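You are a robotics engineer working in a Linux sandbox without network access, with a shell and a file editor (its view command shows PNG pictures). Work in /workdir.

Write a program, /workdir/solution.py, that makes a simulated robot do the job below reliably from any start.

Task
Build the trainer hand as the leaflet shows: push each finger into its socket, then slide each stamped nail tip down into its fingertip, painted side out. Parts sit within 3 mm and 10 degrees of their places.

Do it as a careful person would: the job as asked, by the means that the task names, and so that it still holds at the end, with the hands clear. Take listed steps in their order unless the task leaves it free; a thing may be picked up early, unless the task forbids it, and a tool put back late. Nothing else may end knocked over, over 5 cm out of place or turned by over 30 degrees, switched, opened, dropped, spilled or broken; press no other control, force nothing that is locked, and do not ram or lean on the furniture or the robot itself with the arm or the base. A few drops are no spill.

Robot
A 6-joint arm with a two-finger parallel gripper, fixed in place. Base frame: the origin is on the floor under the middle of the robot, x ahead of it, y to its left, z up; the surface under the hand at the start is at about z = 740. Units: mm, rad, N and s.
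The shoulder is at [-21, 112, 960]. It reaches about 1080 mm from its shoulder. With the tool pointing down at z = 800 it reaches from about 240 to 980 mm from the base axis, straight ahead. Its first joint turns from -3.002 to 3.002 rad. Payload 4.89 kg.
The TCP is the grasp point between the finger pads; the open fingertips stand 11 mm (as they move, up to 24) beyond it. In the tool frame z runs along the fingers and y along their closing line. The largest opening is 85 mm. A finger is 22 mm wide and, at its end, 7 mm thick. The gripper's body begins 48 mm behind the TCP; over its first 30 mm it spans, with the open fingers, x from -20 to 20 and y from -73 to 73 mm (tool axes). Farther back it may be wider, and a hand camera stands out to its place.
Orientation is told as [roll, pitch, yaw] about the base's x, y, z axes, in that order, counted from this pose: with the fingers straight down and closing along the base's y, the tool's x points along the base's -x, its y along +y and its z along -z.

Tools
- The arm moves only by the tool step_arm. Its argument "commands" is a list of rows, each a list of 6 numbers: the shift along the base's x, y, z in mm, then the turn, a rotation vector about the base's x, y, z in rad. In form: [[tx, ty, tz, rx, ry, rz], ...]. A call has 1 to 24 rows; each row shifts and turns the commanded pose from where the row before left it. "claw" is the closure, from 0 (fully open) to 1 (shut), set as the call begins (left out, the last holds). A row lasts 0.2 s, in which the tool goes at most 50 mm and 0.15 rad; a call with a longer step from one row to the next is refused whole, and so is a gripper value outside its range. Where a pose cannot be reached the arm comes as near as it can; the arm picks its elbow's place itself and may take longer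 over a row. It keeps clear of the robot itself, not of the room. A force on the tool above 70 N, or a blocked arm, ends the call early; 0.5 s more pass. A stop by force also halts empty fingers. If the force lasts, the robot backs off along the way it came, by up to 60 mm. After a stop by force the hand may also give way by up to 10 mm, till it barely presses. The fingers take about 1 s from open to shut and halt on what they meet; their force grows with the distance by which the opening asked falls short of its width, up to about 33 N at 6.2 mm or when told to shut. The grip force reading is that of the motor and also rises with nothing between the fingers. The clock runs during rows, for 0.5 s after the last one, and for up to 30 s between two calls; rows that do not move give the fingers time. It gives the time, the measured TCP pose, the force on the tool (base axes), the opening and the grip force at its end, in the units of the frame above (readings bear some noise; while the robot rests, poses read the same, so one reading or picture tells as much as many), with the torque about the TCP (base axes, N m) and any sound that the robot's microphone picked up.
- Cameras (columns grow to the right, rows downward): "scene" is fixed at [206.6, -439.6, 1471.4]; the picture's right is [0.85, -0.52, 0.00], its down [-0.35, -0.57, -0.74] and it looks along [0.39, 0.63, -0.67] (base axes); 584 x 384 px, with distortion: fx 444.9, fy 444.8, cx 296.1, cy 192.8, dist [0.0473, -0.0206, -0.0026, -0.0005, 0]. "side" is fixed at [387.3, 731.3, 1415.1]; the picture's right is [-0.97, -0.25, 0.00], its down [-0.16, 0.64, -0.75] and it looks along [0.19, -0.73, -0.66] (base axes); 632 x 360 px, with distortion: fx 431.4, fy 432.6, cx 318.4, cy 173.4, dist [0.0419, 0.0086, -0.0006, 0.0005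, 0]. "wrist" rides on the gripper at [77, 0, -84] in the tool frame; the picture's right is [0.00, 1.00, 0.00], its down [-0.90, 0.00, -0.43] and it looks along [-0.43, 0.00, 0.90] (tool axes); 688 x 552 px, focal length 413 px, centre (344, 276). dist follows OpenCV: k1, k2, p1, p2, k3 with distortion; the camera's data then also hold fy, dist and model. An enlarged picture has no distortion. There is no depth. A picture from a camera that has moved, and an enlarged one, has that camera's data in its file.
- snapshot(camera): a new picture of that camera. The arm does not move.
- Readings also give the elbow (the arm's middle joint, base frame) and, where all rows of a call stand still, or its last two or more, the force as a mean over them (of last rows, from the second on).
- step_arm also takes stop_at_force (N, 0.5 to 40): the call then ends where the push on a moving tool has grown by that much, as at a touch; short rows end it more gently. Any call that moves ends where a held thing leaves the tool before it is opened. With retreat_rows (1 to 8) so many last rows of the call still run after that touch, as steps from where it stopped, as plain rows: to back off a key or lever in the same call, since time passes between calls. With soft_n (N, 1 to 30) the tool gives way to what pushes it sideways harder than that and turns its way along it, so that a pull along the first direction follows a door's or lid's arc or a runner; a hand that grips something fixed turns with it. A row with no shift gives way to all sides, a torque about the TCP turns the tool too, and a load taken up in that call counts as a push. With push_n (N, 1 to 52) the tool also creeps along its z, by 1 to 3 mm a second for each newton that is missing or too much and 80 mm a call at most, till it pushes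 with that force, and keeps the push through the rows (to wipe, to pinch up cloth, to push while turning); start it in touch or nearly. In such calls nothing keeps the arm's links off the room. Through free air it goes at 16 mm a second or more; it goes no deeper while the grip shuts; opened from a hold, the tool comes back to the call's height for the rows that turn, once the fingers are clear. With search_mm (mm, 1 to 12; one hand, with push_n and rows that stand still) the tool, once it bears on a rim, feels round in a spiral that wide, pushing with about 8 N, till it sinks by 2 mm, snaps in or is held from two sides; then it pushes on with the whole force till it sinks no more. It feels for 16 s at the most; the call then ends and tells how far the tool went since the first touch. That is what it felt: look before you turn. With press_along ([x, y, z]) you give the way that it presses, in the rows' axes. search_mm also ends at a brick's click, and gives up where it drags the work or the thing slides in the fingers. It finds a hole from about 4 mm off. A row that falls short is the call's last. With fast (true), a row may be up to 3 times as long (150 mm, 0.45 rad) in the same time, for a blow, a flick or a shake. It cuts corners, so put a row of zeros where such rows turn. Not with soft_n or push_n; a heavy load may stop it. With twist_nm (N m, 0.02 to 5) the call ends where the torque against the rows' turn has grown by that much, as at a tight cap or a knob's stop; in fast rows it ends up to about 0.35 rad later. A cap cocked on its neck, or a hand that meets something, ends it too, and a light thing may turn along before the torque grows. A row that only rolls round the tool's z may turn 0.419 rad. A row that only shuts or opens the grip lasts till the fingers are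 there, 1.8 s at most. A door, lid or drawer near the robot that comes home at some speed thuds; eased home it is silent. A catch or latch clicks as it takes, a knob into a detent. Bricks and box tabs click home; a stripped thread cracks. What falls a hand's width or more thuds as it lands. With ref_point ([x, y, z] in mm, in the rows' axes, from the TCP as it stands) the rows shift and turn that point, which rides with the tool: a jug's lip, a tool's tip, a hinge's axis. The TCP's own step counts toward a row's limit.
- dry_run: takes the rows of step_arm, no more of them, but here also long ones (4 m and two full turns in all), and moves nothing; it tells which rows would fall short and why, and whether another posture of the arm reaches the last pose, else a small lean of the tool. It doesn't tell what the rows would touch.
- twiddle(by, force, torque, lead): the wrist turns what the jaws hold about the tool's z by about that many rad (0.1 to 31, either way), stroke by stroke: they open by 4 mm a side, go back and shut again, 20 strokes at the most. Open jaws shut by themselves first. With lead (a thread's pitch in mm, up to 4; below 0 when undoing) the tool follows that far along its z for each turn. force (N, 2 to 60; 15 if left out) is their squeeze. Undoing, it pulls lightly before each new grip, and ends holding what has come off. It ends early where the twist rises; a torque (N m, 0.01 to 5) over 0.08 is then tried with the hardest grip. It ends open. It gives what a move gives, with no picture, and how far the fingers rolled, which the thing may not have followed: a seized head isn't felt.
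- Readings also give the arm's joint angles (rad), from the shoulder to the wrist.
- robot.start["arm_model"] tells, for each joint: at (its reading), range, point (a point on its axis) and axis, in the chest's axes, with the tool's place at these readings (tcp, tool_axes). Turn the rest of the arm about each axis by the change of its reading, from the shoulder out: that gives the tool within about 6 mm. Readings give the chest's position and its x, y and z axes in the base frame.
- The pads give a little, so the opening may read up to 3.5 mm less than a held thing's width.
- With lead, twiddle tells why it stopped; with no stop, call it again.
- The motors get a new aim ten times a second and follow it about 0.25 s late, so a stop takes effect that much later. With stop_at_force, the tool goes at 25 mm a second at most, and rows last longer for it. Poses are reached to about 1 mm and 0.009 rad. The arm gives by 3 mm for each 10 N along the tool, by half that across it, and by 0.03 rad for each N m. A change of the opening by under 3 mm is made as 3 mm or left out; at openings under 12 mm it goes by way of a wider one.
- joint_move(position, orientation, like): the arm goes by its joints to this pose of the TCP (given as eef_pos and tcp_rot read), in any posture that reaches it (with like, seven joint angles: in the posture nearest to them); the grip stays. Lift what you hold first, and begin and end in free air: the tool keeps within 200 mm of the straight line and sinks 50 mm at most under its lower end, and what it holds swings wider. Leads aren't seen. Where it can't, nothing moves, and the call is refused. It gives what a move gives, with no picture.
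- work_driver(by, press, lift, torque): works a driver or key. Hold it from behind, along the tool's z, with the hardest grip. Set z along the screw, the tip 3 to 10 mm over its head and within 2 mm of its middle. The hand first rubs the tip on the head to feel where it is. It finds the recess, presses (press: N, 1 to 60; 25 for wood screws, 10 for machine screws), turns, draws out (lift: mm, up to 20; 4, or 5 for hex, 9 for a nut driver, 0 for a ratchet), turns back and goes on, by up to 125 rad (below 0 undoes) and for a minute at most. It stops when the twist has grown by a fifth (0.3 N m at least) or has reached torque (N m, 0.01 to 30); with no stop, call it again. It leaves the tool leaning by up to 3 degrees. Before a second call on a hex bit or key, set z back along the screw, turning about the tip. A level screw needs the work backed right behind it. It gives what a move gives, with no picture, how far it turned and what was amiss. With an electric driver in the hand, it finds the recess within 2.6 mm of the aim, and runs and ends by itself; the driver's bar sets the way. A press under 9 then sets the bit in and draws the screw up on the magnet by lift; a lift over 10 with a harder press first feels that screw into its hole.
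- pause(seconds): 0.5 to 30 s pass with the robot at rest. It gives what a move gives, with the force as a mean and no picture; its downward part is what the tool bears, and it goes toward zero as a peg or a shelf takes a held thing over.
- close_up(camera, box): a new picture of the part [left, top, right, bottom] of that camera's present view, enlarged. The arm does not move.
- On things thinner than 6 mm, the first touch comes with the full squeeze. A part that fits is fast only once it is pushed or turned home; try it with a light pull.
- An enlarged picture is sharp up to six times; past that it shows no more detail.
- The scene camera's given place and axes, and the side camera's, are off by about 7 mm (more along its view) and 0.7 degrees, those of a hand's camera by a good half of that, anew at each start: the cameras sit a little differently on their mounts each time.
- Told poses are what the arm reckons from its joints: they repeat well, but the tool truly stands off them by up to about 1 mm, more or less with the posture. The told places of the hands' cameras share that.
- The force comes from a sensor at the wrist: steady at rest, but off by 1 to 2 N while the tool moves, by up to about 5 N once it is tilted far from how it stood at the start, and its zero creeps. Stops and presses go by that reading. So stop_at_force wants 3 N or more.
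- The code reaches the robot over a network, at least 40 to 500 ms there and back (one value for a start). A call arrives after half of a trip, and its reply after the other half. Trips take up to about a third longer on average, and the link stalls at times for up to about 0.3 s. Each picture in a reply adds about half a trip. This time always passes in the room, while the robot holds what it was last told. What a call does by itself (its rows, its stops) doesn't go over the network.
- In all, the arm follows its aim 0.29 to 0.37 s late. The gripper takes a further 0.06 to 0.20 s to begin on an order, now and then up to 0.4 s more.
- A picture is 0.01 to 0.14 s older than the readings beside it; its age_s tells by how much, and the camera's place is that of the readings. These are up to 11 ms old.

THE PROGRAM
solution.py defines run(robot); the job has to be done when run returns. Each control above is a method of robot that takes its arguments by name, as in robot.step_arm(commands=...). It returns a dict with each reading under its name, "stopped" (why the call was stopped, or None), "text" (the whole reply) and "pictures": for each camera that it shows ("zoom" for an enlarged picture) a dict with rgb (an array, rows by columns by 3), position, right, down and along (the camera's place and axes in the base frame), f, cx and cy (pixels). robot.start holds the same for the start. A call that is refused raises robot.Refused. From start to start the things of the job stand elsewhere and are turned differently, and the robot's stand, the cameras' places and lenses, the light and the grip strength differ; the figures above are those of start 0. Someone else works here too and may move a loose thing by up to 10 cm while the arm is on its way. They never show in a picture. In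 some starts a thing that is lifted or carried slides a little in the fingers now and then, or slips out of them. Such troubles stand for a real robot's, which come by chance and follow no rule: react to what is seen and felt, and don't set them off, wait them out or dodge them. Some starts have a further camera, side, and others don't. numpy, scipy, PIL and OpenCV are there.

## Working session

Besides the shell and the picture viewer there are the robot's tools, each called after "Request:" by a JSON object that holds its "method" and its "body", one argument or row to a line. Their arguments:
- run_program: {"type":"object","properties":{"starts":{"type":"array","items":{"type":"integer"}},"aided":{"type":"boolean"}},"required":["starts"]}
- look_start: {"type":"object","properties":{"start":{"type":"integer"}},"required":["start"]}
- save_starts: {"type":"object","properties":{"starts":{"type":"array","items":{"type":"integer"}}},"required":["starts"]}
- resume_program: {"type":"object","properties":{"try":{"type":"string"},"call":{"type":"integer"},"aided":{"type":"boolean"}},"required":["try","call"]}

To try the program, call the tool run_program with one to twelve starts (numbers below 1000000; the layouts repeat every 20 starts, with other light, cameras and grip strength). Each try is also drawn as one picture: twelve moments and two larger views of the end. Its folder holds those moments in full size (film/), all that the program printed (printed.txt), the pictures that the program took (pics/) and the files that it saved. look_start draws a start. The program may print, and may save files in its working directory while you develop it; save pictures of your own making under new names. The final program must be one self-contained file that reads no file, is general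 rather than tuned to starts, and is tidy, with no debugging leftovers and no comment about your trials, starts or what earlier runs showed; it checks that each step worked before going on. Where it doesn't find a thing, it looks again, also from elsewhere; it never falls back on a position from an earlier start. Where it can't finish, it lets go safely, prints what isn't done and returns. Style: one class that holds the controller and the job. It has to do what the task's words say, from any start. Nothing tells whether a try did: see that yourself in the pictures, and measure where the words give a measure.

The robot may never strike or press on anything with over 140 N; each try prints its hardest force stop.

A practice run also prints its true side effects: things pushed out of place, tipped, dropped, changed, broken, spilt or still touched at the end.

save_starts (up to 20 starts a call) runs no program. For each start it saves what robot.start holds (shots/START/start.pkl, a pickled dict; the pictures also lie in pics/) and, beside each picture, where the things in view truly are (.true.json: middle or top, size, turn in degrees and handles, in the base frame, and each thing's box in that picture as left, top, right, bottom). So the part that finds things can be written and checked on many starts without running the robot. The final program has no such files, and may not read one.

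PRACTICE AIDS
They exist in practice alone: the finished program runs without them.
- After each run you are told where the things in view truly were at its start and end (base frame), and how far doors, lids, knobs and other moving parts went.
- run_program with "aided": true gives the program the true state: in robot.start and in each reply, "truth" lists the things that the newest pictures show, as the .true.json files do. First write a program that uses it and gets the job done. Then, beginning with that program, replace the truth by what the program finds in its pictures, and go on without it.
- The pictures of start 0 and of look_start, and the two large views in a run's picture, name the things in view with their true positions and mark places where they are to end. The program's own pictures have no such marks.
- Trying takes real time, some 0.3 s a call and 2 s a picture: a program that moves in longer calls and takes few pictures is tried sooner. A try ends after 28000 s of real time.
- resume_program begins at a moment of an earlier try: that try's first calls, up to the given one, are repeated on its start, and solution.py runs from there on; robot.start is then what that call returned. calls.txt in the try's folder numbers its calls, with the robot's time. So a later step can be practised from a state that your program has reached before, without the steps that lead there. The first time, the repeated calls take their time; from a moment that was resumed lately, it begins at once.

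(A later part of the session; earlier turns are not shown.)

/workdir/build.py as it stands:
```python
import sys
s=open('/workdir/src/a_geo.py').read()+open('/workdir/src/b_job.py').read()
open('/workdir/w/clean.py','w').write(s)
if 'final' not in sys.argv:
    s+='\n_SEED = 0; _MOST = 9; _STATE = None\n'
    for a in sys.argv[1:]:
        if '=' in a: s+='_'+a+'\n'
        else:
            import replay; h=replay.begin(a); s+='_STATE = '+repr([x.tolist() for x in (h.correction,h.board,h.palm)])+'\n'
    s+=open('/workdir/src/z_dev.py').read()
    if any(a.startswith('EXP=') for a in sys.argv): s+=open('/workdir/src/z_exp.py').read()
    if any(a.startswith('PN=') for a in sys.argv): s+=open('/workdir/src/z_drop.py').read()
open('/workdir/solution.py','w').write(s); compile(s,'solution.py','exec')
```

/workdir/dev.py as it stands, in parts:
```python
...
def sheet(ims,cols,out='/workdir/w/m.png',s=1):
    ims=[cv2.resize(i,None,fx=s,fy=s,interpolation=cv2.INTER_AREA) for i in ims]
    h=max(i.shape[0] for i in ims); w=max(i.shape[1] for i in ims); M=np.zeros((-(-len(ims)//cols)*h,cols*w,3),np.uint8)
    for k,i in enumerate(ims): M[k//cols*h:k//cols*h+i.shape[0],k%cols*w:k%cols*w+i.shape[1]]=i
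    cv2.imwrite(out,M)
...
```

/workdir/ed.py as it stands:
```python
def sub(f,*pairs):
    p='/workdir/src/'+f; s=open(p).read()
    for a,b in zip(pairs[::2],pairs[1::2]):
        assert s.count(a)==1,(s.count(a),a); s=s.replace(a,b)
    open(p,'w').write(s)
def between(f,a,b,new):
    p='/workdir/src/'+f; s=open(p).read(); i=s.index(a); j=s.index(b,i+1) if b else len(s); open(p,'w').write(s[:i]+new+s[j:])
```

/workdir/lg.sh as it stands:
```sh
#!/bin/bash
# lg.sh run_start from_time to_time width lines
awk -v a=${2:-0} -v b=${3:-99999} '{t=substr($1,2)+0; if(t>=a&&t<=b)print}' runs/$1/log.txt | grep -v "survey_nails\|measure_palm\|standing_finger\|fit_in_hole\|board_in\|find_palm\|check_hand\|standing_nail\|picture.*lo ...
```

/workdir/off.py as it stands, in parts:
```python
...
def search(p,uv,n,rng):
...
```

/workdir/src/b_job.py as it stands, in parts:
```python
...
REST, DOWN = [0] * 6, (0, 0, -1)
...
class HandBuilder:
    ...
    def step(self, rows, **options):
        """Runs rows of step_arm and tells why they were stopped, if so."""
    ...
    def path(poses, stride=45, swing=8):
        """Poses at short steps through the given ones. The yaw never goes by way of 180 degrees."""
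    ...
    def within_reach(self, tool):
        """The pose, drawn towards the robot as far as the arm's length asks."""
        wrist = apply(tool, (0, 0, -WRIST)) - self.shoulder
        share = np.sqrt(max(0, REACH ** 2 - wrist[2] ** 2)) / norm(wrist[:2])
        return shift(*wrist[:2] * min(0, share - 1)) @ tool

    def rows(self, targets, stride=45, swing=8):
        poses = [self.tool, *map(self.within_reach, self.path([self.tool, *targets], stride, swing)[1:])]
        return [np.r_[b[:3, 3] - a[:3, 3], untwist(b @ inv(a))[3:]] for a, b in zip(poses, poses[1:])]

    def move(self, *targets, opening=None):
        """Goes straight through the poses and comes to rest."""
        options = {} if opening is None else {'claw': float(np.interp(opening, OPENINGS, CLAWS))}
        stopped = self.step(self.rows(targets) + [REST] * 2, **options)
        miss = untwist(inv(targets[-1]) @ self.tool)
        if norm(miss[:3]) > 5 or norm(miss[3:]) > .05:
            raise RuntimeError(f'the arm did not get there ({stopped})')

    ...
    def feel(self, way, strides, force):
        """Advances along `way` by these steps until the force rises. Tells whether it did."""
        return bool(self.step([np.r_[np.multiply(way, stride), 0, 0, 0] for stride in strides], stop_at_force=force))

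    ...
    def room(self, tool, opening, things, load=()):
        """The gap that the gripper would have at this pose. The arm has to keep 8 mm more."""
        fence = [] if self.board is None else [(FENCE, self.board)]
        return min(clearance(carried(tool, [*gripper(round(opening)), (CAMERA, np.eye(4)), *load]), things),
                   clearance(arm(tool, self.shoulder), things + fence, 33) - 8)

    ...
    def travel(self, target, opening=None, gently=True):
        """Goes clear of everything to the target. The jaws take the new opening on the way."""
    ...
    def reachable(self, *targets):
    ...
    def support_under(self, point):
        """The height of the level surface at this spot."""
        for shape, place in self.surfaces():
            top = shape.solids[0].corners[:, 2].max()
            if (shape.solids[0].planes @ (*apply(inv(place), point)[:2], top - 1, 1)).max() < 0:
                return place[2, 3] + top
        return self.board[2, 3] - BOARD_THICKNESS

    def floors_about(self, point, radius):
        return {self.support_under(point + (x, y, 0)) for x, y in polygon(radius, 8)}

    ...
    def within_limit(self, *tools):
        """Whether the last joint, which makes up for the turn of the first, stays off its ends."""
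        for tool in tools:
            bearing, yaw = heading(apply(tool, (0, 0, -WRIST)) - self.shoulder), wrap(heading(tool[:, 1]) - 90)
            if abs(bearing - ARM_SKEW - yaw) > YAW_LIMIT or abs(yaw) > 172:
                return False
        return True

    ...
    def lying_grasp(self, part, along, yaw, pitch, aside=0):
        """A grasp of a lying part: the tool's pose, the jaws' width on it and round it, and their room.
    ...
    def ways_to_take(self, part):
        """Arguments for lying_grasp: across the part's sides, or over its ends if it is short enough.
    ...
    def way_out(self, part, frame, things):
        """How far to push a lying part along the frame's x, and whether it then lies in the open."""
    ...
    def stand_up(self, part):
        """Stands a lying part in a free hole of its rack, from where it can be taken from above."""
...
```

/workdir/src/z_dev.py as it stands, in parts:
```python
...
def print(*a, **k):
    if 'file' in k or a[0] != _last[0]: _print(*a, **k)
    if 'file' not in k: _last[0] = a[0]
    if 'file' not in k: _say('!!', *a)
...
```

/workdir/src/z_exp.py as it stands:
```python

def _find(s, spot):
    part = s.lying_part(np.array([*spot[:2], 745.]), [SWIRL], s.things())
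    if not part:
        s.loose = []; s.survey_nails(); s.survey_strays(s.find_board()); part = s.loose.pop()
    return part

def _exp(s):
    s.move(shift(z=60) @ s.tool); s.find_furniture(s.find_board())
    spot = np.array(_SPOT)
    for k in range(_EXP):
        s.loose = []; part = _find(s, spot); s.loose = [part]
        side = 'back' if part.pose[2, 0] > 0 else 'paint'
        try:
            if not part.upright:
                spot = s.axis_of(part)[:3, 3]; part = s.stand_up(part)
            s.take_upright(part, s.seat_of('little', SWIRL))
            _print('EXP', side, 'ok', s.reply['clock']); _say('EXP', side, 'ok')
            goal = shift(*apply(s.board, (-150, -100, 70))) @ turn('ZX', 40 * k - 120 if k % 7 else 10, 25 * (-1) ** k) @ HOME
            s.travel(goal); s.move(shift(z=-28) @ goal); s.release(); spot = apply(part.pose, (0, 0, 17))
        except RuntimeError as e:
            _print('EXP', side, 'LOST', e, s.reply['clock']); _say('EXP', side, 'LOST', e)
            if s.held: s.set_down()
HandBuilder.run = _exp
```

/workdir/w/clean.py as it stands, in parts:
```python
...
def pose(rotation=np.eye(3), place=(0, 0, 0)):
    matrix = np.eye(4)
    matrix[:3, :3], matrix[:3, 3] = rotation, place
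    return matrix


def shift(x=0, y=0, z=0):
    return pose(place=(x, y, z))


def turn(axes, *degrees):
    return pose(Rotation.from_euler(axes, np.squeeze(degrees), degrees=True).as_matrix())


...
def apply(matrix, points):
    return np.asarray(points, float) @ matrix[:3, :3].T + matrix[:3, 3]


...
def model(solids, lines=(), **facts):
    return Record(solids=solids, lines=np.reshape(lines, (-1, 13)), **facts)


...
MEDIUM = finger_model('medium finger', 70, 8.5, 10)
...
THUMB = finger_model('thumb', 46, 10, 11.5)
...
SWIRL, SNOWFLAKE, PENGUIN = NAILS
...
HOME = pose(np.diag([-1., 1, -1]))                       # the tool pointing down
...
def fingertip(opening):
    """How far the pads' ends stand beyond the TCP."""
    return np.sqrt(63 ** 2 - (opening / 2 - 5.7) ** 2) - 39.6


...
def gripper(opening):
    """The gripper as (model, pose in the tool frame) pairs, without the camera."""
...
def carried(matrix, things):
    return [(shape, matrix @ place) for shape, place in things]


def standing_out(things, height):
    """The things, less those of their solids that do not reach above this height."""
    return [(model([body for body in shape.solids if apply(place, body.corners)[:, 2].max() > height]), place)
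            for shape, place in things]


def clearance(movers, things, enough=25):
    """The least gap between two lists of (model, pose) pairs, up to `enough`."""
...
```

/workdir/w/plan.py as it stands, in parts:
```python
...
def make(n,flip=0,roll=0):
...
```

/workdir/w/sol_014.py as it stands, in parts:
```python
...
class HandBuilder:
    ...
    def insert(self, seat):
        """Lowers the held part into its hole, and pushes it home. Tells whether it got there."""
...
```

Request:
{"method": "resume_program", "body": {
  "try": "025_start45",
  "call": 101
}}

```text
start 45: the program ran to its end; ended at 748 s after 268 calls; force stops 0; side effects: none; picture: runs/031_start45/film.png
truly, at the start (base frame, mm): trainer long finger middle [625.0, 364.0, 798.0], turned -76.0 degrees; trainer thumb middle [714.0, 306.0, 758.0], turned 136.0 degrees; trainer medium finger middle [625.0, 280.0, 791.0], turned -112.0 degrees; trainer little finger middle [625.0, 238.0, 784.0], turned -82.0 degrees; trainer medium finger middle [625.0, 196.0, 791.0], turned -65.0 degrees; blue swirl nail tip middle [623.0, -31.0, 765.0], turned -90.0 degrees; white snowflake nail tip middle [623.0, -73.0, 765.0], turned -90.0 degrees; blue swirl nail tip middle [623.0, -115.0, 765.0], turned -90.0 degrees; teal penguin nail tip middle [623.0, -157.0, 765.0], turned -90.0 degrees; blue swirl nail tip middle [623.0, -199.0, 765.0], turned -90.0 degrees; trainer palm middle [645.0, 81.0, 798.0], turned -90.0 degrees; blue parts board middle [645.0, 80.0, 752.0], turned -90.0 degrees
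truly, at the end (base frame, mm): trainer long finger middle [631.0, 87.0, 882.0], turned -88.0 degrees; trainer thumb middle [625.0, 166.0, 758.0], turned -85.0 degrees; trainer medium finger middle [633.0, 61.0, 875.0], turned -87.0 degrees; trainer little finger middle [633.0, 36.0, 868.0], turned -88.0 degrees; trainer medium finger middle [630.0, 113.0, 875.0], turned -88.0 degrees; blue swirl nail tip middle [625.0, 113.0, 920.0], turned -88.0 degrees; white snowflake nail tip middle [627.0, 61.0, 920.0], turned -87.0 degrees; blue swirl nail tip middle [626.0, 87.0, 934.0], turned -88.0 degrees; teal penguin nail tip middle [619.0, -158.0, 765.0], turned -88.0 degrees; blue swirl nail tip middle [628.0, 35.0, 906.0], turned -88.0 degrees; trainer palm middle [631.0, 80.0, 798.0], turned -88.0 degrees; blue parts board middle [632.0, 80.0, 752.0], turned -88.0 degrees
Setback: there is no room to take the thumb
Not done: the thumb (thumb)
Not done: the teal penguin nail tip (thumb)
clock 747.7 real 1096 cpu 68 pictures 74
```

```bash
cd /workdir && ./lg.sh 031_start45 200 520 190 70 | grep -v "picture\|best lying"; python - <<'E'
import re
from dev import *
L=open('/workdir/runs/031_start45/log.txt').read().split('\n')
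ks=[int(x) for l in L for m in [re.search(r'fit lying_part thumb \[(\d+), (\d+)\]',l)] if m for x in m.groups()][:8]
sheet([cv2.imread(f'/workdir/runs/031_start45/o{k:03d}.jpg') for k in ks],4,s=.55)
E
```

```text
[235]    fit lying_part thumb [5, 6] [ 0.19 -0.1   0.07 -0.46 -0.5   0.79] 0.65 53
[235] survey [644.4   79.21 748.63] 0.0 [644.65  74.15 748.65] -0.1 [('thumb', [41.0, 90.0, 11.0], 2, -3, -1.0)] missing []
[235] sweep [724.34 180.72 771.77] [ 0.  0. -1.] [ 1. -0.  0.] [-60.35   0.     0.  ]
[253]    feel 3.5 stopped in row 18: F [724.8  180.57 772.59] [-0.7, 0.4, 0.6] 0.0 foot 
[258]    text [670.1  180.07 772.49] [11.1, 0.2, 3.0] clock: 258.5 eef_pos: [670.9, 180.7, 772.5] tcp_rot: [0.009, 0.002, -1.565] wrist_force: [11.1, 0.2, 3.0] ft_torque: [-0.2, -0.1, 0.1] o
[260]    text [668.5  179.77 772.29] [13.0, 0.0, 3.3] clock: 259.5 eef_pos: [669.3, 180.4, 772.3] tcp_rot: [0.01, 0.002, -1.565] wrist_force: [13.0, 0.0, 3.3] ft_torque: [-0.1, -0.17, 0.1] o
[269]    fit lying_part thumb [7, 8] [-0.04  0.05 -0.01 -0.13 -0.1   0.65] 0.6 59
[269] !! Setback: there is no room to take the thumb
[299]    fit lying_part thumb [14, 15] [ 0.23 -0.12 -0.09 -0.55 -0.84  0.61] 0.63 48
[299] survey [630.94  78.71 748.63] 2.3 [631.15  73.76 748.74] 2.5 [('thumb', [5.0, 88.0, 11.0], 4, -5, -1.0)] missing []
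[299] !! Setback: there is no room to take the thumb
[328]    fit lying_part thumb [21, 22] [ 0.15 -0.13 -0.13 -0.61 -0.63  0.7 ] 0.62 46
[328] survey [631.04  79.07 748.63] 2.3 [631.1   73.79 748.74] 2.4 [('thumb', [5.0, 87.0, 10.0], 4, -5, -1.0)] missing []
[328] !! Setback: there is no room to take the thumb
[357]    fit lying_part thumb [28, 29] [ 0.19 -0.04  0.03 -0.14 -0.48  0.16] 0.63 46
[357] survey [630.93  78.96 748.63] 2.3 [631.22  73.69 748.72] 2.4 [('thumb', [5.0, 88.0, 11.0], 3, -5, -1.0)] missing []
[357] !! Setback: there is no room to take the thumb
[386]    fit lying_part thumb [35, 36] [ 0.09 -0.02  0.   -0.1  -0.27  0.17] 0.62 45
[386] survey [631.08  79.04 748.63] 2.3 [631.17  73.66 748.78] 2.4 [('thumb', [5.0, 88.0, 11.0], 3, -5, -1.0)] missing []
[386] !! Setback: there is no room to take the thumb
[415]    fit lying_part thumb [42, 43] [ 0.17 -0.01  0.06  0.11 -0.21 -0.21] 0.62 44
[415] survey [630.93  78.83 748.63] 2.3 [631.12  73.72 748.78] 2.4 [('thumb', [5.0, 88.0, 12.0], 3, -6, -1.0)] missing []
[415] !! Setback: there is no room to take the thumb
[445]    fit lying_part thumb [49, 50] [-0.12 -0.03 -0.12 -0.28  0.23  0.61] 0.63 47
[445] survey [631.26  79.   748.63] 2.3 [631.07  73.83 748.73] 2.4 [('thumb', [5.0, 87.0, 10.0], 4, -5, -1.0)] missing []
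[454]    fit take_upright long finger [51] [ 0.18 -0.19  0.15 -0.11] 0.67 29
[458]    feel 5 None [600.12 362.16 847.55] [-0.6, 0.1, 0.2] 27.9 foot 
[461] grasped long finger 17.2 17.0 [-0.14  0.13 -0.14]
[469]    grip SLID [ 1.12  0.07  2.67  0.18 -0.78  0.02]
[469]    fit sight_seat  [52] [ 0.21 -0.24  0.16  0.04] 0.72 107
[481]    feel 6 stopped in row 19: F [630.62  87.57 934.64] [0.0, -0.3, 0.5] 17.2 foot [630.47  86.39 833.53]
[481] insert True [630.74  86.36 832.89] [-0.27  0.02  0.64]
[484]    feel 8 stopped in row 8: F [630.72  87.37 934.64] [-0.1, -0.5, 0.5] 17.2 foot [630.57  86.19 833.53]
[484] pushed [-0.17 -0.18  0.64]
[488]    fit fit_part long finger [53] [ 0.12 -0.03  0.54 -0.08  0.29] 0.5 5
[488] == DONE middle long finger
[496]    fit take_upright medium finger [54] [ 0.29  0.02 -0.01 -0.33] 0.61 24
[500]    feel 5 None [603.82 278.57 833.45] [-0.2, -0.1, 0.4] 28.4 foot 
[503] grasped medium finger 17.2 17.0 [-0.53  0.09 -0.16]
[511]    grip  [-0.3  -0.05 -0.15 -0.1  -0.2  -0.11]
[511]    fit sight_seat  [55] [-0.08 -0.23  0.13  0.01] 0.72 117
```

View /workdir/w/m.png

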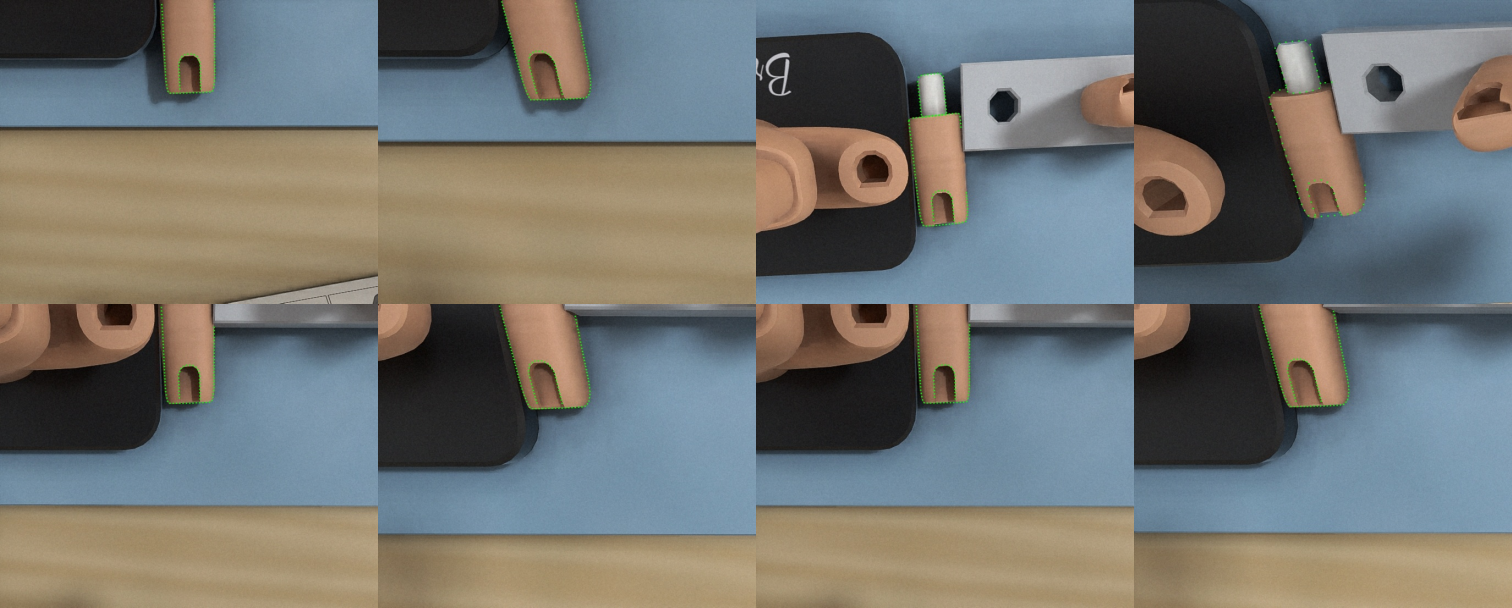

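```bash
cd /workdir && cat > w/e6.py <<'E'
import sys; sys.path.insert(0,'/workdir')
from ed import *
f='b_job.py'
between(f,'    def way_out(self, part, frame, things):','    def stand_up(self, part):','''    def way_out(self, part, frame):
        """How far to push a lying part along the frame's x, and whether it then lies in the open."""
        shape = part.shape
        bodies = [[(model([body]), place)] for other, place in standing_out(self.things(), frame[2, 3] + 2)
                  for body in other.solids]
        gaps = [min(clearance([(shape, part.pose)], body) - .5, 5) for body in bodies]
        for length in range(5, 150, 5):
            end = frame @ shift(length)
            if any(clearance([(shape, end @ inv(frame) @ part.pose)], body, 5) < gap for body, gap in zip(bodies, gaps)):
                break
            floors = self.floors_about(end[:3, 3], shape.half[1])
            rise = max(floors) + shape.half[0] - end[2, 3]
            across = Record(shape=shape, pose=end @ shift(0, -shape.top / 2, rise) @ turn('ZY', 90, 90))
            if length > 15 and len(floors) == 1 and self.lying_grasp(across, *self.ways_to_take(across)[0]).room > 5:
                return length, True
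        return min(length - 5, 25), False

    def pushes(self, part):
        """Ways to push a lying part, each with the pose of the shut jaws on a floor beside it, and their shift.

        The cheapest is short, square to the part's middle, made with the tool upright, and ends in the open.
        """
        dots = apply(part.pose, np.vstack([body.dots for body in part.shape.solids]))
        middle, ground = dots.mean(0), self.support_under(dots[dots[:, 2].argmin()])
        floors = {ground} | {floor for floor in self.floors_about(middle, 25) if floor > ground}
        for bearing in range(0, 360, 15):
            frame = shift(*middle[:2], ground) @ turn('z', bearing)
            length, frees = self.way_out(part, frame)
            for floor, aside in product(floors if length >= 15 else [], range(-21, 22, 3)):
                start = frame @ shift(0, aside, floor - ground)
                x, y, z = apply(inv(start), dots).T
                if ((abs(y) < 7) & (z > 2)).any():
                    for rake, pitch in product((0, 18, 35), (0, 20, -20, 40, -40)):
                        run_up = 3 - (x - 6 * (z > 5) - z * np.tan(np.radians(rake)))[abs(y) < 14].min()
                        tool = (start @ shift(-run_up) @ turn('YX', rake, pitch) @ shift(-6.5, 9 * np.sign(pitch))
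                                @ turn('z', 90) @ HOME @ shift(z=-fingertip(0)))
                        cost = (length / 25 + 8 * (not frees) + (aside / 8) ** 2 + rake / 12 + abs(pitch) / 5
                                + 6 * abs(frame[:, 0] @ part.pose[:, 2]))
                        yield Record(tool=tool, way=frame[:3, 0] * (run_up + length), floor=floor, cost=cost)

    def plan_sweep(self, part):
        """The tool's pose and its shift for the cheapest push that has room."""
        for push in sorted(self.pushes(part), key=lambda push: push.cost):
            if abs(self.support_under(apply(push.tool, (0, 0, fingertip(0)))) - push.floor) < 1:
                things = standing_out(self.things(), push.floor + 2)
                for tool in sorted([push.tool, push.tool @ turn('z', 180)], key=lambda tool: -tool[1, 1]):
                    stages = [shift(*push.way * share) @ tool for share in np.linspace(0, 1, 7)] + [shift(z=30) @ tool]
                    if (self.within_limit(tool) and clearance(carried(tool, gripper(0)), things, 2) > 1.5
                            and all(self.room(stage, 0, things) > 1.5 for stage in stages) and self.reachable(*stages[:7:6])):
                        return tool, shift(*push.way)
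        raise RuntimeError(f'there is no room to take the {part.shape.name}')

    def sweep(self, part):
        """Pushes a lying part away from what hems it in, with the flat of the shut jaws brushing the floor."""
        self.loose = [other for other in self.loose if other is not part]
        tool, way = self.plan_sweep(part)
        self.loose.append(part)
        self.travel(shift(z=30) @ tool, 0)
        self.feel(DOWN, [4] * 6 + [.7] * 16, 3.5)
        start = self.tool
        self.step(self.rows([shift(z=-.3) @ way @ start], 5), stop_at_force=6)
        part.pose = shift(*(self.tool - start)[:2, 3]) @ part.pose
        self.move(shift(z=30) @ self.tool)

''')
E
python w/e6.py && python build.py final && cd w && cat > plan5.py <<'E'
from plan import *
import time
for P,shape in [((41,90,11,2,93,0),THUMB),((5,88,11,4,95,0),THUMB),((10,-219,1.6,26,90,180),PENGUIN),((25,226,9,87,90,0),MEDIUM)]:
    h,_=make(5,0); h.loose.pop(); h.reachable=lambda *t:all(np.allclose(h.within_reach(x),x) for x in t)
    part=Record(shape=shape,pose=h.board@shift(*P[:3])@turn('ZYZ',*P[3:])@shift(z=-shape.waist)); t=time.time()
    try: tool,way=h.plan_sweep(part); print(apply(inv(h.board)@tool,(0,0,23)),tool[:3,2],way[:3,3],time.time()-t)
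    except RuntimeError as e: print(e,time.time()-t)
E
python plan5.py;  (timeout 400 python plan3.py 1 70 > p1.txt 2>&1 & timeout 400 python plan3.py 3 70 > p2.txt 2>&1; wait); cat p1.txt p2.txt | grep -v " lay \| direct " | head -70
```

```text
[41.2 65.1 12.1] [ 0.  0. -1.] [ 0.  53.3  0. ] 0.8352365493774414
there is no room to take the thumb 1.5009698867797852
[   9.9 -200.3    0.1] [ 0.  0. -1.] [ 27.4 -47.5   0. ] 0.9532709121704102
[ 13.6 276.2   0.1] [ 0.  0. -1.] [ 17.6 -65.8   0. ] 1.222923994064331
7 0 medium flat [-7. 47. 21.] 40 0 sweep [-18.7  32.5] tool z [-0.6 -0.3 -0.8] 22.8
3 6 teal p flat [27. 40. 14.] 129 0 sweep [26.5 99.1] tool z [-0.1 -0.6 -0.8] 35.6
18 6 teal p flat [  20. -149.    2.] -5 0 sweep [15.9 59.5] tool z [ 0.  0. -1.] 2.7
6 2 long f flat [ 4. 45. 21.] -42 0 NONE 27.7
7 8 white  flat [26. 52. 14.] 141 0 sweep [23.5 87.6] tool z [-0.4 -0.2 -0.9] 44.8
2 8 white  flat [-32. -31.  14.] -27 0 sweep [-46.  -79.7] tool z [ 0.3  0.5 -0.8] 14.3
18 6 teal p flat [ 36. -14.  14.] -41 0 sweep [  -0.  -103.2] tool z [ 0.  0. -1.] 33.4
13 9 blue s flat [  20. -106.    2.] 161 0 sweep [ 17.2 -64.2] tool z [-0.1  0.6 -0.8] 2.3
9 5 blue s flat [ -55. -113.    2.] 32 0 sweep [-67.5 116.9] tool z [ 0.  0. -1.] 2.0
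11 7 blue s flat [-17.  58.  14.] -85 0 sweep [85.6 49.4] tool z [ 0.3 -0.6 -0.8] 23.6
14 5 blue s flat [  2. -53.  14.] -103 0 sweep [-86.3   0. ] tool z [ 0.   0.6 -0.8] 12.1
13 0 medium flat [-28.  38.  21.] -118 0 sweep [16.4 61.1] tool z [ 0.3 -0.1 -0.9] 9.1
4 8 white  flat [-29.  56.  14.] 99 0 sweep [98.5 56.9] tool z [ 0.3 -0.6 -0.8] 35.6
12 0 medium flat [28. 18. 21.] 117 0 sweep [  0.  168.6] tool z [ 0.  0. -1.] 10.9
7 3 medium flat [ 25. 226.   9.] 87 0 sweep [ 17.6 -65.8] tool z [ 0.  0. -1.] 6.4
15 5 blue s flat [-35.  28.  14.] 132 0 sweep [-88.9 -88.9] tool z [ 0.4  0.4 -0.8] 11.4
17 5 blue s flat [  15. -286.    2.] -43 0 sweep [28.1 28.1] tool z [ 0.  0. -1.] 1.6
4 0 medium flat [ 21. 140.   9.] 88 0 sweep [-30.9 -53.6] tool z [ 0.  0. -1.] 6.3
5 0 medium flat [22. 36. 21.] -60 0 sweep [ 0.  66.4] tool z [ 0.  0. -1.] 17.7
19 6 teal p flat [ -55. -158.    2.] 6 0 sweep [-19.6  73. ] tool z [ 0.  0. -1.] 3.3
1 5 blue s flat [ 13. 109.   2.] 102 0 sweep [33.2 33.2] tool z [-0.1 -0.6 -0.8] 15.3
8 5 blue s flat [-28. -57.  14.] -79 0 sweep [-58.2   0. ] tool z [ 0.6 -0.  -0.8] 24.5
```

```bash
cd /workdir && python build.py 025_start45 SEED=1
```

```text
(no output)
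```

Request:
{"method": "resume_program", "body": {
  "try": "025_start45",
  "call": 101
}}

```text
start 45: the program ran to its end; ended at 1278 s after 535 calls; force stops 0; side effects: none; picture: runs/032_start45/film.png
truly, at the start (base frame, mm): trainer long finger middle [625.0, 364.0, 798.0], turned -76.0 degrees; trainer thumb middle [714.0, 306.0, 758.0], turned 136.0 degrees; trainer medium finger middle [625.0, 280.0, 791.0], turned -112.0 degrees; trainer little finger middle [625.0, 238.0, 784.0], turned -82.0 degrees; trainer medium finger middle [625.0, 196.0, 791.0], turned -65.0 degrees; blue swirl nail tip middle [623.0, -31.0, 765.0], turned -90.0 degrees; white snowflake nail tip middle [623.0, -73.0, 765.0], turned -90.0 degrees; blue swirl nail tip middle [623.0, -115.0, 765.0], turned -90.0 degrees; teal penguin nail tip middle [623.0, -157.0, 765.0], turned -90.0 degrees; blue swirl nail tip middle [623.0, -199.0, 765.0], turned -90.0 degrees; trainer palm middle [645.0, 81.0, 798.0], turned -90.0 degrees; blue parts board middle [645.0, 80.0, 752.0], turned -90.0 degrees
truly, at the end (base frame, mm): trainer long finger middle [641.0, 87.0, 882.0], turned -91.0 degrees; trainer thumb middle [642.0, 143.0, 829.0], turned -90.0 degrees; trainer medium finger middle [641.0, 61.0, 875.0], turned -91.0 degrees; trainer little finger middle [641.0, 36.0, 868.0], turned -91.0 degrees; trainer medium finger middle [642.0, 113.0, 875.0], turned -91.0 degrees; blue swirl nail tip middle [636.0, 113.0, 920.0], turned -91.0 degrees; white snowflake nail tip middle [635.0, 62.0, 920.0], turned -92.0 degrees; blue swirl nail tip middle [635.0, 36.0, 906.0], turned -91.0 degrees; teal penguin nail tip middle [636.0, 144.0, 862.0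], turned -91.0 degrees; blue swirl nail tip middle [636.0, 87.0, 934.0], turned -91.0 degrees; trainer palm middle [641.0, 80.0, 798.0], turned -91.0 degrees; blue parts board middle [641.0, 80.0, 752.0], turned -91.0 degrees
Setback: the thumb does not go into the rack
Setback: the blue swirl nail tip slipped out of the jaws
Setback: the blue swirl nail tip is no longer where it was
Setback: the teal penguin nail tip does not sit in its place
Setback: the blue swirl nail tip slipped out of the jaws
clock 1277.5 real 1689 cpu 65 pictures 95
```

```bash
cd /workdir && ./lg.sh 032_start45 200 1300 170 400 | grep -v "picture\|best lying\|pushed\|sight_seat\|feel [568] " | head -100
```

```text
[236]    fit lying_part thumb [5, 6] [-0.02 -0.05 -0.03 -0.32  0.17  0.87] 0.65 54
[236] survey [644.4   79.22 748.63] 0.0 [644.66  74.15 748.63] -0.1 [('thumb', [41.0, 90.0, 11.0], 2, -3, -1.0)] missing []
[236] sweep [685.76 144.01 783.77] [ 0.  0. -1.] [0. 1. 0.] [ 0.   58.38  0.  ]
[251]    feel 3.5 stopped in row 16: F [685.62 143.98 786.56] [-0.4, 0.8, 0.5] 0.0 foot 
[253]    text [685.92 165.78 786.06] [-0.3, 0.8, 0.1] clock: 253.4 eef_pos: [686.7, 166.4, 786.1] tcp_rot: [0.002, 0.0, 0.005] wrist_force: [-0.3, 0.8, 0.1] ft_torque: [-
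[262]    fit lying_part thumb [7, 8] [-0.01 -0.05 -0.04 -0.26  0.37  0.92] 0.65 55
[271]    fit take_lying thumb [9] [ 0.26 -0.18  0.66] 0.57 24
[278] grasped thumb 22.9 23.0 [ 0.33  0.28 -0.17]
[292]    feel 4 stopped in row 16: F [495.09 291.86 764.83] [-0.3, 0.2, 1.2] 22.9 foot [495.36 240.18 753.51]
[303]    fit lying_part thumb [10, 11] [ 0.03 -0.01 -0.04 -0.05 -0.1   0.1 ] 0.62 73
[313]    fit take_lying thumb [12] [-0.07  0.19 -0.29] 0.5 11
[320] grasped thumb 22.4 23.0 [0.04 0.78 0.2 ]
[330]    grip  [-0.07 -0.01  0.13 -0.03  0.05  0.2 ]
[330]    fit rack  [13] [-0.12  0.52  0.33] 0.67 105
[358] insert False [624.22 195.73 748.96] [-0.01 -1.86 18.92]
[358] !! Setback: the thumb does not go into the rack
[378]    grip SLID [-0.54  0.03  3.14  0.02 -0.23 -0.21]
[378]    fit rack  [16] [0.19 0.93 0.19] 0.62 87
[389] insert True [624.4  196.02 748.81] [ 0.93 -0.15  0.48]
[414] survey [644.34  79.37 748.63] 0.0 [644.84  74.57 748.77] -0.0 [] missing []
[427]    fit take_upright thumb [22] [-0.35 -0.2  -0.16  0.04] 0.65 27
[434] grasped thumb 19.6 20 [ 0.19  0.44 -0.19]
[442]    grip  [-0.11  0.04 -0.09  0.08  0.39 -0.16]
[454] insert True [644.92 143.15 798.94] [ 0.29 -0.28 -0.63]
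[460]    fit fit_part thumb [24] [-0.13 -0.   -0.67  0.11  0.41] 0.44 -1
[460] == DONE thumb thumb
[471]    fit take_upright long finger [25] [-0.08 -0.26  0.18  0.2 ] 0.66 29
[478] grasped long finger 17.2 17.0 [ 0.38 -0.34 -0.43]
[487]    grip  [ 0.62  0.03  0.6   0.14 -0.59  0.03]
[499] insert True [644.71  87.04 833.05] [ 0.03 -0.14  0.57]
[505]    fit fit_part long finger [27] [ 0.37 -0.07 -0.19 -0.07 -0.06] 0.5 5
[505] == DONE middle long finger
[513]    fit take_upright medium finger [28] [-0.11  0.15  0.05 -0.14] 0.6 23
[520] grasped medium finger 17.2 17.0 [ 0.03 -0.17  0.32]
[529]    grip  [-0.24  0.01 -0.03  0.04 -0.53  0.14]
[541] insert True [644.63  61.34 833.07] [-0.06  0.02 -0.79]
[547]    fit fit_part medium finger [30] [ 0.01 -0.03 -0.69  0.09 -0.34] 0.38 -12
[552] == DONE ring medium finger
[566]    fit take_upright little finger [32] [-0.12 -0.06  0.09 -0.35] 0.6 19
[573] grasped little finger 16.5 16 [-0.41 -0.32  0.37]
[582]    grip  [-0.29 -0.1  -0.01 -0.08  0.29  0.01]
[594] insert True [644.82  35.49 833.04] [-0.09  0.15 -0.45]
[600]    fit fit_part little finger [34] [ 0.01 -0.07  0.17 -0.25 -0.33] 0.46 0
[600] == DONE little little finger
[609]    fit take_upright blue swirl nail tip [35] [-0.05 -0.26 -0.03 -0.86 -0.11] 0.72 7
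[616] grasped blue swirl nail tip 3.3 3.1 [ 0.27 -0.39 -0.2 ]
[622]    grip  [ 0.02  0.07 -0.13  0.02  0.3  -0.07]
[633] insert True [640.19 112.36 904.08] [ 0.04  0.07 -0.35]
[638]    fit fit_part blue swirl nail tip [37] [-0.07 -0.02 -0.55 -0.76 -1.46] 0.79 8
[638] == DONE index blue swirl nail tip
[653]    fit take_upright teal penguin nail tip [38] [-0.21  0.49 -0.04 -0.78  0.55] 0.62 5
[660] grasped teal penguin nail tip 3.3 3.1 [ 0.17 -0.02  0.69]
[669]    grip  [-0.43  0.05 -0.28 -0.02 -1.78 -0.08]
[680] insert True [640.04 143.12 846.02] [0.22 0.13 0.18]
[686]    fit fit_part teal penguin nail tip [40] [-0.35 -0.01  0.47 -0.5  -1.9 ] 0.67 8
[686] == DONE thumb teal penguin nail tip
[701]    fit take_upright blue swirl nail tip [41] [-0.24 -0.48 -0.06 -0.91  0.41] 0.66 6
[707] grasped blue swirl nail tip 3.3 3.1 [-0.33 -0.25 -0.03]
[709] STOP stopped in row 3: the held thing left the tool; the commanded pose is now the measured one [ 621.76 -116.2   825.56] 0.0 [-1.1, 0.1, 0.4]
[709] !! Setback: the blue swirl nail tip slipped out of the jaws
[731]    fit lying_part blue swirl nail tip [45, 46] [-0.01 -0.   -0.01  0.    0.01] 0.82 53
[731] survey [644.37  79.41 748.63] 0.0 [644.49  74.27 748.81] -0.5 [('blue s', [-5.0, -196.0, 12.0], -1, -38, -0.8)] missing []
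[739]    fit take_upright blue swirl nail tip [47] [-0.3  -0.43 -0.05 -1.48 -0.17] 0.79 13
[746] grasped blue swirl nail tip 3.3 3.1 [ 0.55 -0.09  0.08]
[751]    grip  [-0.15 -0.03 -0.04  0.07 -0.16 -0.  ]
[761] insert True [639.69  86.98 917.8 ] [ 0.64  0.22 -0.2 ]
[767]    fit fit_part blue swirl nail tip [49] [-0.42 -0.    0.12 -1.1   0.44] 0.74 7
[767] == DONE middle blue swirl nail tip
[778]    fit take_upright white snowflake nail tip [50] [ 0.19 -0.2  -0.03 -0.98  1.1 ] 0.61 6
[784] grasped white snowflake nail tip 3.3 3.1 [-0.   -1.05  0.51]
[790]    grip  [ 0.14 -0.    0.09  0.08  0.04 -0.15]
[802] insert True [639.98  61.17 903.76] [ 0.02  0.31 -0.15]
[808]    fit fit_part white snowflake nail tip [52] [-0.59  0.02  0.91 -0.85  1.77] 0.65 7
[808] == DONE ring white snowflake nail tip
[821]    fit take_lying blue swirl nail tip [53] [0.04 0.28 0.38] 0.81 19
[828]    feel 3.5 stopped in row 21: F [ 653.16 -116.67  772.56] [-0.9, 0.0, 1.3] 20.0 foot 
[830] grasped blue swirl nail tip 12.8 13.0 [ 0.33 -0.18 -2.34]
[840]    feel 4 stopped in row 5: F [494.06 -56.17 764.96] [-0.7, -0.5, 1.2] 12.8 foot [494.05 -83.31 762.91]
[851]    fit lying_part blue swirl nail tip [54, 55] [-0.    0.    0.    0.01  0.03] 0.82 66
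[858]    fit take_lying blue swirl nail tip [56] [ 0.04 -0.28 -0.34] 0.86 35
[865]    feel 3.5 stopped in row 20: F [494.76 -71.28 762.77] [-0.5, -0.2, 0.8] 40.7 foot 
[868] grasped blue swirl nail tip 33.7 34 [-0.62 -0.46 -2.26]
[880]    feel 4 stopped in row 16: F [ 557.76 -135.78  771.87] [-1.3, -0.5, 0.8] 33.7 foot [ 540.7  -135.26  750.6 ]
[890]    fit lying_part blue swirl nail tip [57, 58] [-0.02  0.   -0.    0.01 -0.22] 0.83 69
[898]    fit take_lying blue swirl nail tip [59] [-0.02  0.29 -0.06] 0.89 34
[906]    feel 3.5 None [ 566.65 -133.88  768.47] [-1.1, 1.0, 3.0] 20.9 foot 
[908] grasped blue swirl nail tip 13.2 13.0 [ 0.62 -0.3   0.11]
[913]    grip  [ 0.21  0.02  0.08  0.01  0.1  -0.17]
[913]    fit rack  [60] [ 0.16 -0.59 -0.17] 0.6 121
[922]    feel 4 stopped in row 9: F [606.45 -74.48 788.47] [-1.4, -1.2, -1.7] 13.2 foot [623.02 -74.39 755.25]
[922] insert True [622.84 -74.19 748.46] [ 0.18 -0.2   6.8 ]
[937]    fit take_upright blue swirl nail tip [62] [-0.02 -0.16 -0.01  0.25  0.  ] 0.31 -6
[937] !! Setback: the blue swirl nail tip is no longer where it was
[951] survey [644.21  78.94 748.63] 0.0 [644.51  74.14 748.62] -0.5 [('teal p', [-7.0, 63.0, 125.0], -165, 76, 0.2)] missing []
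[961]    fit take_upright teal penguin nail tip [66] [ 0.64  0.27 -0.02  3.52 -0.34] 0.39 -3
[968] grasped teal penguin nail tip 2.9 3.1 [-0.32  0.31 -0.49]
[974]    grip SLID [ 0.5  -0.65  3.57  0.02  9.59 -0.24]
[992] insert True [639.76 143.27 845.62] [-1.12  1.06  5.85]
[1000]    feel 12 None [639.35 150.21 888.07] [-3.1, 4.6, 9.4] 3.3 foot [639.08 144.15 841.89]
[1005]    fit fit_part teal penguin nail tip [68] [ 0.1  -0.    0.03  0.07 -0.76] 0.26 -7
```

```bash
cd /workdir && ./lg.sh 032_start45 1000 1300 170 400 | grep -v "picture\|best lying\|sight_seat\|feel [56] " | head -50; awk '{t=substr($1,2)+0; if(t>=922&&t<=962)print}' runs/032_start45/log.txt | cut -c1-150; python - <<'E'
from dev import *
sheet([cv2.imread(f'/workdir/runs/032_start45/o{k:03d}.jpg') for k in (13,16,61,62,64,65,66,67,68)],3,s=.7)
E
```

```text
[1000]    feel 12 None [639.35 150.21 888.07] [-3.1, 4.6, 9.4] 3.3 foot [639.08 144.15 841.89]
[1000] pushed [-0.68  0.87 -3.73]
[1005]    fit fit_part teal penguin nail tip [68] [ 0.1  -0.    0.03  0.07 -0.76] 0.26 -7
[1009] !! Setback: the teal penguin nail tip does not sit in its place
[1032]    fit lying_part teal penguin nail tip [73, 74] [ 0.07  0.   -0.02  0.09 -0.88] 0.72 50
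[1032] survey [644.34  78.96 748.63] 0.1 [644.67  73.51 748.66] -0.5 [('blue s', [-26.0, -154.0, 24.0], -164, 74, 0.3), ('teal p', [-103.0, 46.0, -7.0], 174, 0, 1.0)] mis
[1032] sweep [545.32 141.87 763.77] [ 0.  0. -1.] [0.26 0.97 0.  ] [-18.45 -68.85   0.  ]
[1044]    feel 3.5 stopped in row 17: F [545.95 142.51 764.37] [-0.1, -1.1, 1.2] 0.0 foot 
[1048]    text [533.25  93.81 764.37] [-0.1, -0.1, 0.4] clock: 1047.5 eef_pos: [534.1, 94.4, 764.3] tcp_rot: [-0.003, -0.002, -0.258] wrist_force: [-0.1, -0.1, 0.4] ft_to
[1054]    fit lying_part teal penguin nail tip [75, 76] [ 0.04 -0.   -0.02  0.11 -0.87] 0.73 52
[1063]    fit take_lying teal penguin nail tip [77] [ 0.05 -0.15 -0.19] 0.63 15
[1070]    feel 3.5 stopped in row 20: F [528.34  71.51 762.97] [0.4, -0.6, 0.8] 41.6 foot 
[1073] grasped teal penguin nail tip 34.1 34 [ 0.31  0.8  -2.36]
[1088]    feel 4 stopped in row 17: F [ 556.44 -132.29  771.57] [-0.6, -1.0, 1.3] 34.1 foot [ 539.55 -135.94  749.67]
[1099]    fit lying_part teal penguin nail tip [78, 79] [ 0.08  0.01 -0.03  0.06 -0.4 ] 0.73 51
[1107]    fit take_lying teal penguin nail tip [80] [-0.53  0.45 -0.19] 0.73 21
[1114]    feel 3.5 None [ 565.14 -136.2   767.56] [-0.9, 0.9, 2.4] 20.9 foot 
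[1116] grasped teal penguin nail tip 12.8 13.0 [-1.07  0.06  0.67]
[1122]    grip  [-0.21 -0.01  0.05  0.01 -0.14 -0.01]
[1122]    fit rack  [81] [ 0.1  -0.3   0.03] 0.64 158
[1130]    feel 4 stopped in row 6: F [ 607.34 -116.41  792.16] [-1.2, -1.2, -1.3] 12.8 foot [ 622.4  -116.48  758.81]
[1135]    feel 4 stopped in row 6: F [ 607.34 -116.21  792.26] [-0.9, -0.8, -0.7] 12.8 foot [ 622.4  -116.28  758.91]
[1139]    feel 4 stopped in row 9: F [ 609.04 -116.01  788.16] [-0.9, -0.8, -1.3] 12.8 foot [ 624.1  -116.08  754.81]
[1139] insert True [ 622.83 -116.36  748.66] [1.27 0.28 6.15]
[1154]    fit take_upright teal penguin nail tip [83] [-0.38  0.29 -0.03 -2.72  0.06] 0.53 2
[1161] grasped teal penguin nail tip 3.3 3.1 [0.25 0.33 0.28]
[1175]    grip  [-0.33 -0.01 -0.15  0.   -0.21 -0.1 ]
[1185] insert True [640.26 142.51 845.65] [-0.09  0.38  0.19]
[1188]    feel 8 stopped in row 8: F [640.34 145.6  887.66] [-0.6, -0.4, 1.5] 3.3 foot [640.18 142.79 845.84]
[1188] pushed [-0.09  0.28  0.19]
[1192]    fit fit_part teal penguin nail tip [85] [ 0.11  0.04 -1.47 -0.34  0.49] 0.82 8
[1192] == DONE thumb teal penguin nail tip
[1208]    fit take_upright blue swirl nail tip [86] [ 0.39 -0.12 -0.01  0.36 -0.09] 0.34 -5
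[1214] grasped blue swirl nail tip 3.5 3.1 [-0.37 -1.27 -0.55]
[1215] STOP stopped in row 3: the held thing left the tool; the commanded pose is now the measured one [601.85 -79.1  829.56] 0.0 [0.3, -0.8, -0.7]
[1215] !! Setback: the blue swirl nail tip slipped out of the jaws
[1229] survey [640.28  78.84 748.63] -0.7 [640.33  73.56 748.45] -1.1 [] missing []
[1239]    fit take_upright blue swirl nail tip [90] [ 0.24 -0.21 -0.01 -3.1  -0.69] 0.65 5
[1245] grasped blue swirl nail tip 3.3 3.1 [ 1.22 -0.57 -0.72]
[1251]    grip  [-0.27 -0.02 -0.04  0.03 -0.35  0.16]
[1262] insert True [634.9   35.59 889.45] [ 0.39 -0.71  0.35]
[1264]    feel 8 stopped in row 8: F [635.14  33.91 932.76] [-0.3, -0.3, 1.5] 3.3 foot [635.29  34.88 889.8 ]
[1264] pushed [ 0.39 -0.71  0.35]
[1268]    fit fit_part blue swirl nail tip [92] [ 0.1  -0.04 -1.92 -0.76  0.25] 0.84 12
[1272] == DONE little blue swirl nail tip
[922]    feel 4 stopped in row 9: the force on the tool changed by as much as was asked; the commanded pose now lies on the row's line, as far along a
[922] insert True [622.84 -74.19 748.46] [ 0.18 -0.2   6.8 ]
[929] picture 61 look [ 509.7  -115.77  894.3 ]
[929]    best fit_in_hole blue swirl nail tip [622.68 -73.95 748.32] 0.48
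[929]    best fit_in_hole blue swirl nail tip [623.39 -73.61 756.16] 0.63
[937] picture 62 take_upright [603.54 -78.91 822.25]
[937]    fit take_upright blue swirl nail tip [62] [-0.02 -0.16 -0.01  0.25  0.  ] 0.31 -6
[937] !! Setback: the blue swirl nail tip is no longer where it was
[944] picture 63 look [ 622.04   78.68 1154.23]
[944]    fit board_in  [63] [0.3  0.19 0.  ] 0.76 918
[946] picture 64 look [ 590.86   86.76 1029.33]
[946]    fit measure_palm  [64] [ 0.23  0.11 -0.   -0.22] 0.56 131
[946]    best fit_in_hole medium finger [645.07 112.64 832.82] 0.63
[946]    best fit_in_hole thumb [645.17 143.06 798.46] 0.59
[946]    best fit_in_hole long finger [644.57  87.04 832.34] 0.62
[946]    best fit_in_hole medium finger [645.06  61.01 832.47] 0.62
[946]    best fit_in_hole little finger [644.19  35.64 832.66] 0.6
[946]    best fit_in_hole blue swirl nail tip [640.01 112.57 902.12] 0.89
[946]    best fit_in_hole teal penguin nail tip [640.16 143.57 845.24] 0.53
[946]    best fit_in_hole teal penguin nail tip [640.89 143.46 857.45] 0.57
[946]    best fit_in_hole blue swirl nail tip [639.56  87.07 916.15] 0.89
[946]    best fit_in_hole white snowflake nail tip [639.84  61.06 902.88] 0.8
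[951] picture 65 look [ 509.33 -116.16  893.73]
[951]    best fit_in_hole blue swirl nail tip [622.33 -74.   747.15] 0.87
[951] survey [644.21  78.94 748.63] 0.0 [644.51  74.14 748.62] -0.5 [('teal p', [-7.0, 63.0, 125.0], -165, 76, 0.2)] missing []
[961] picture 66 take_upright [624.71 142.69 925.31]
[961]    fit take_upright teal penguin nail tip [66] [ 0.64  0.27 -0.02  3.52 -0.34] 0.39 -3
```

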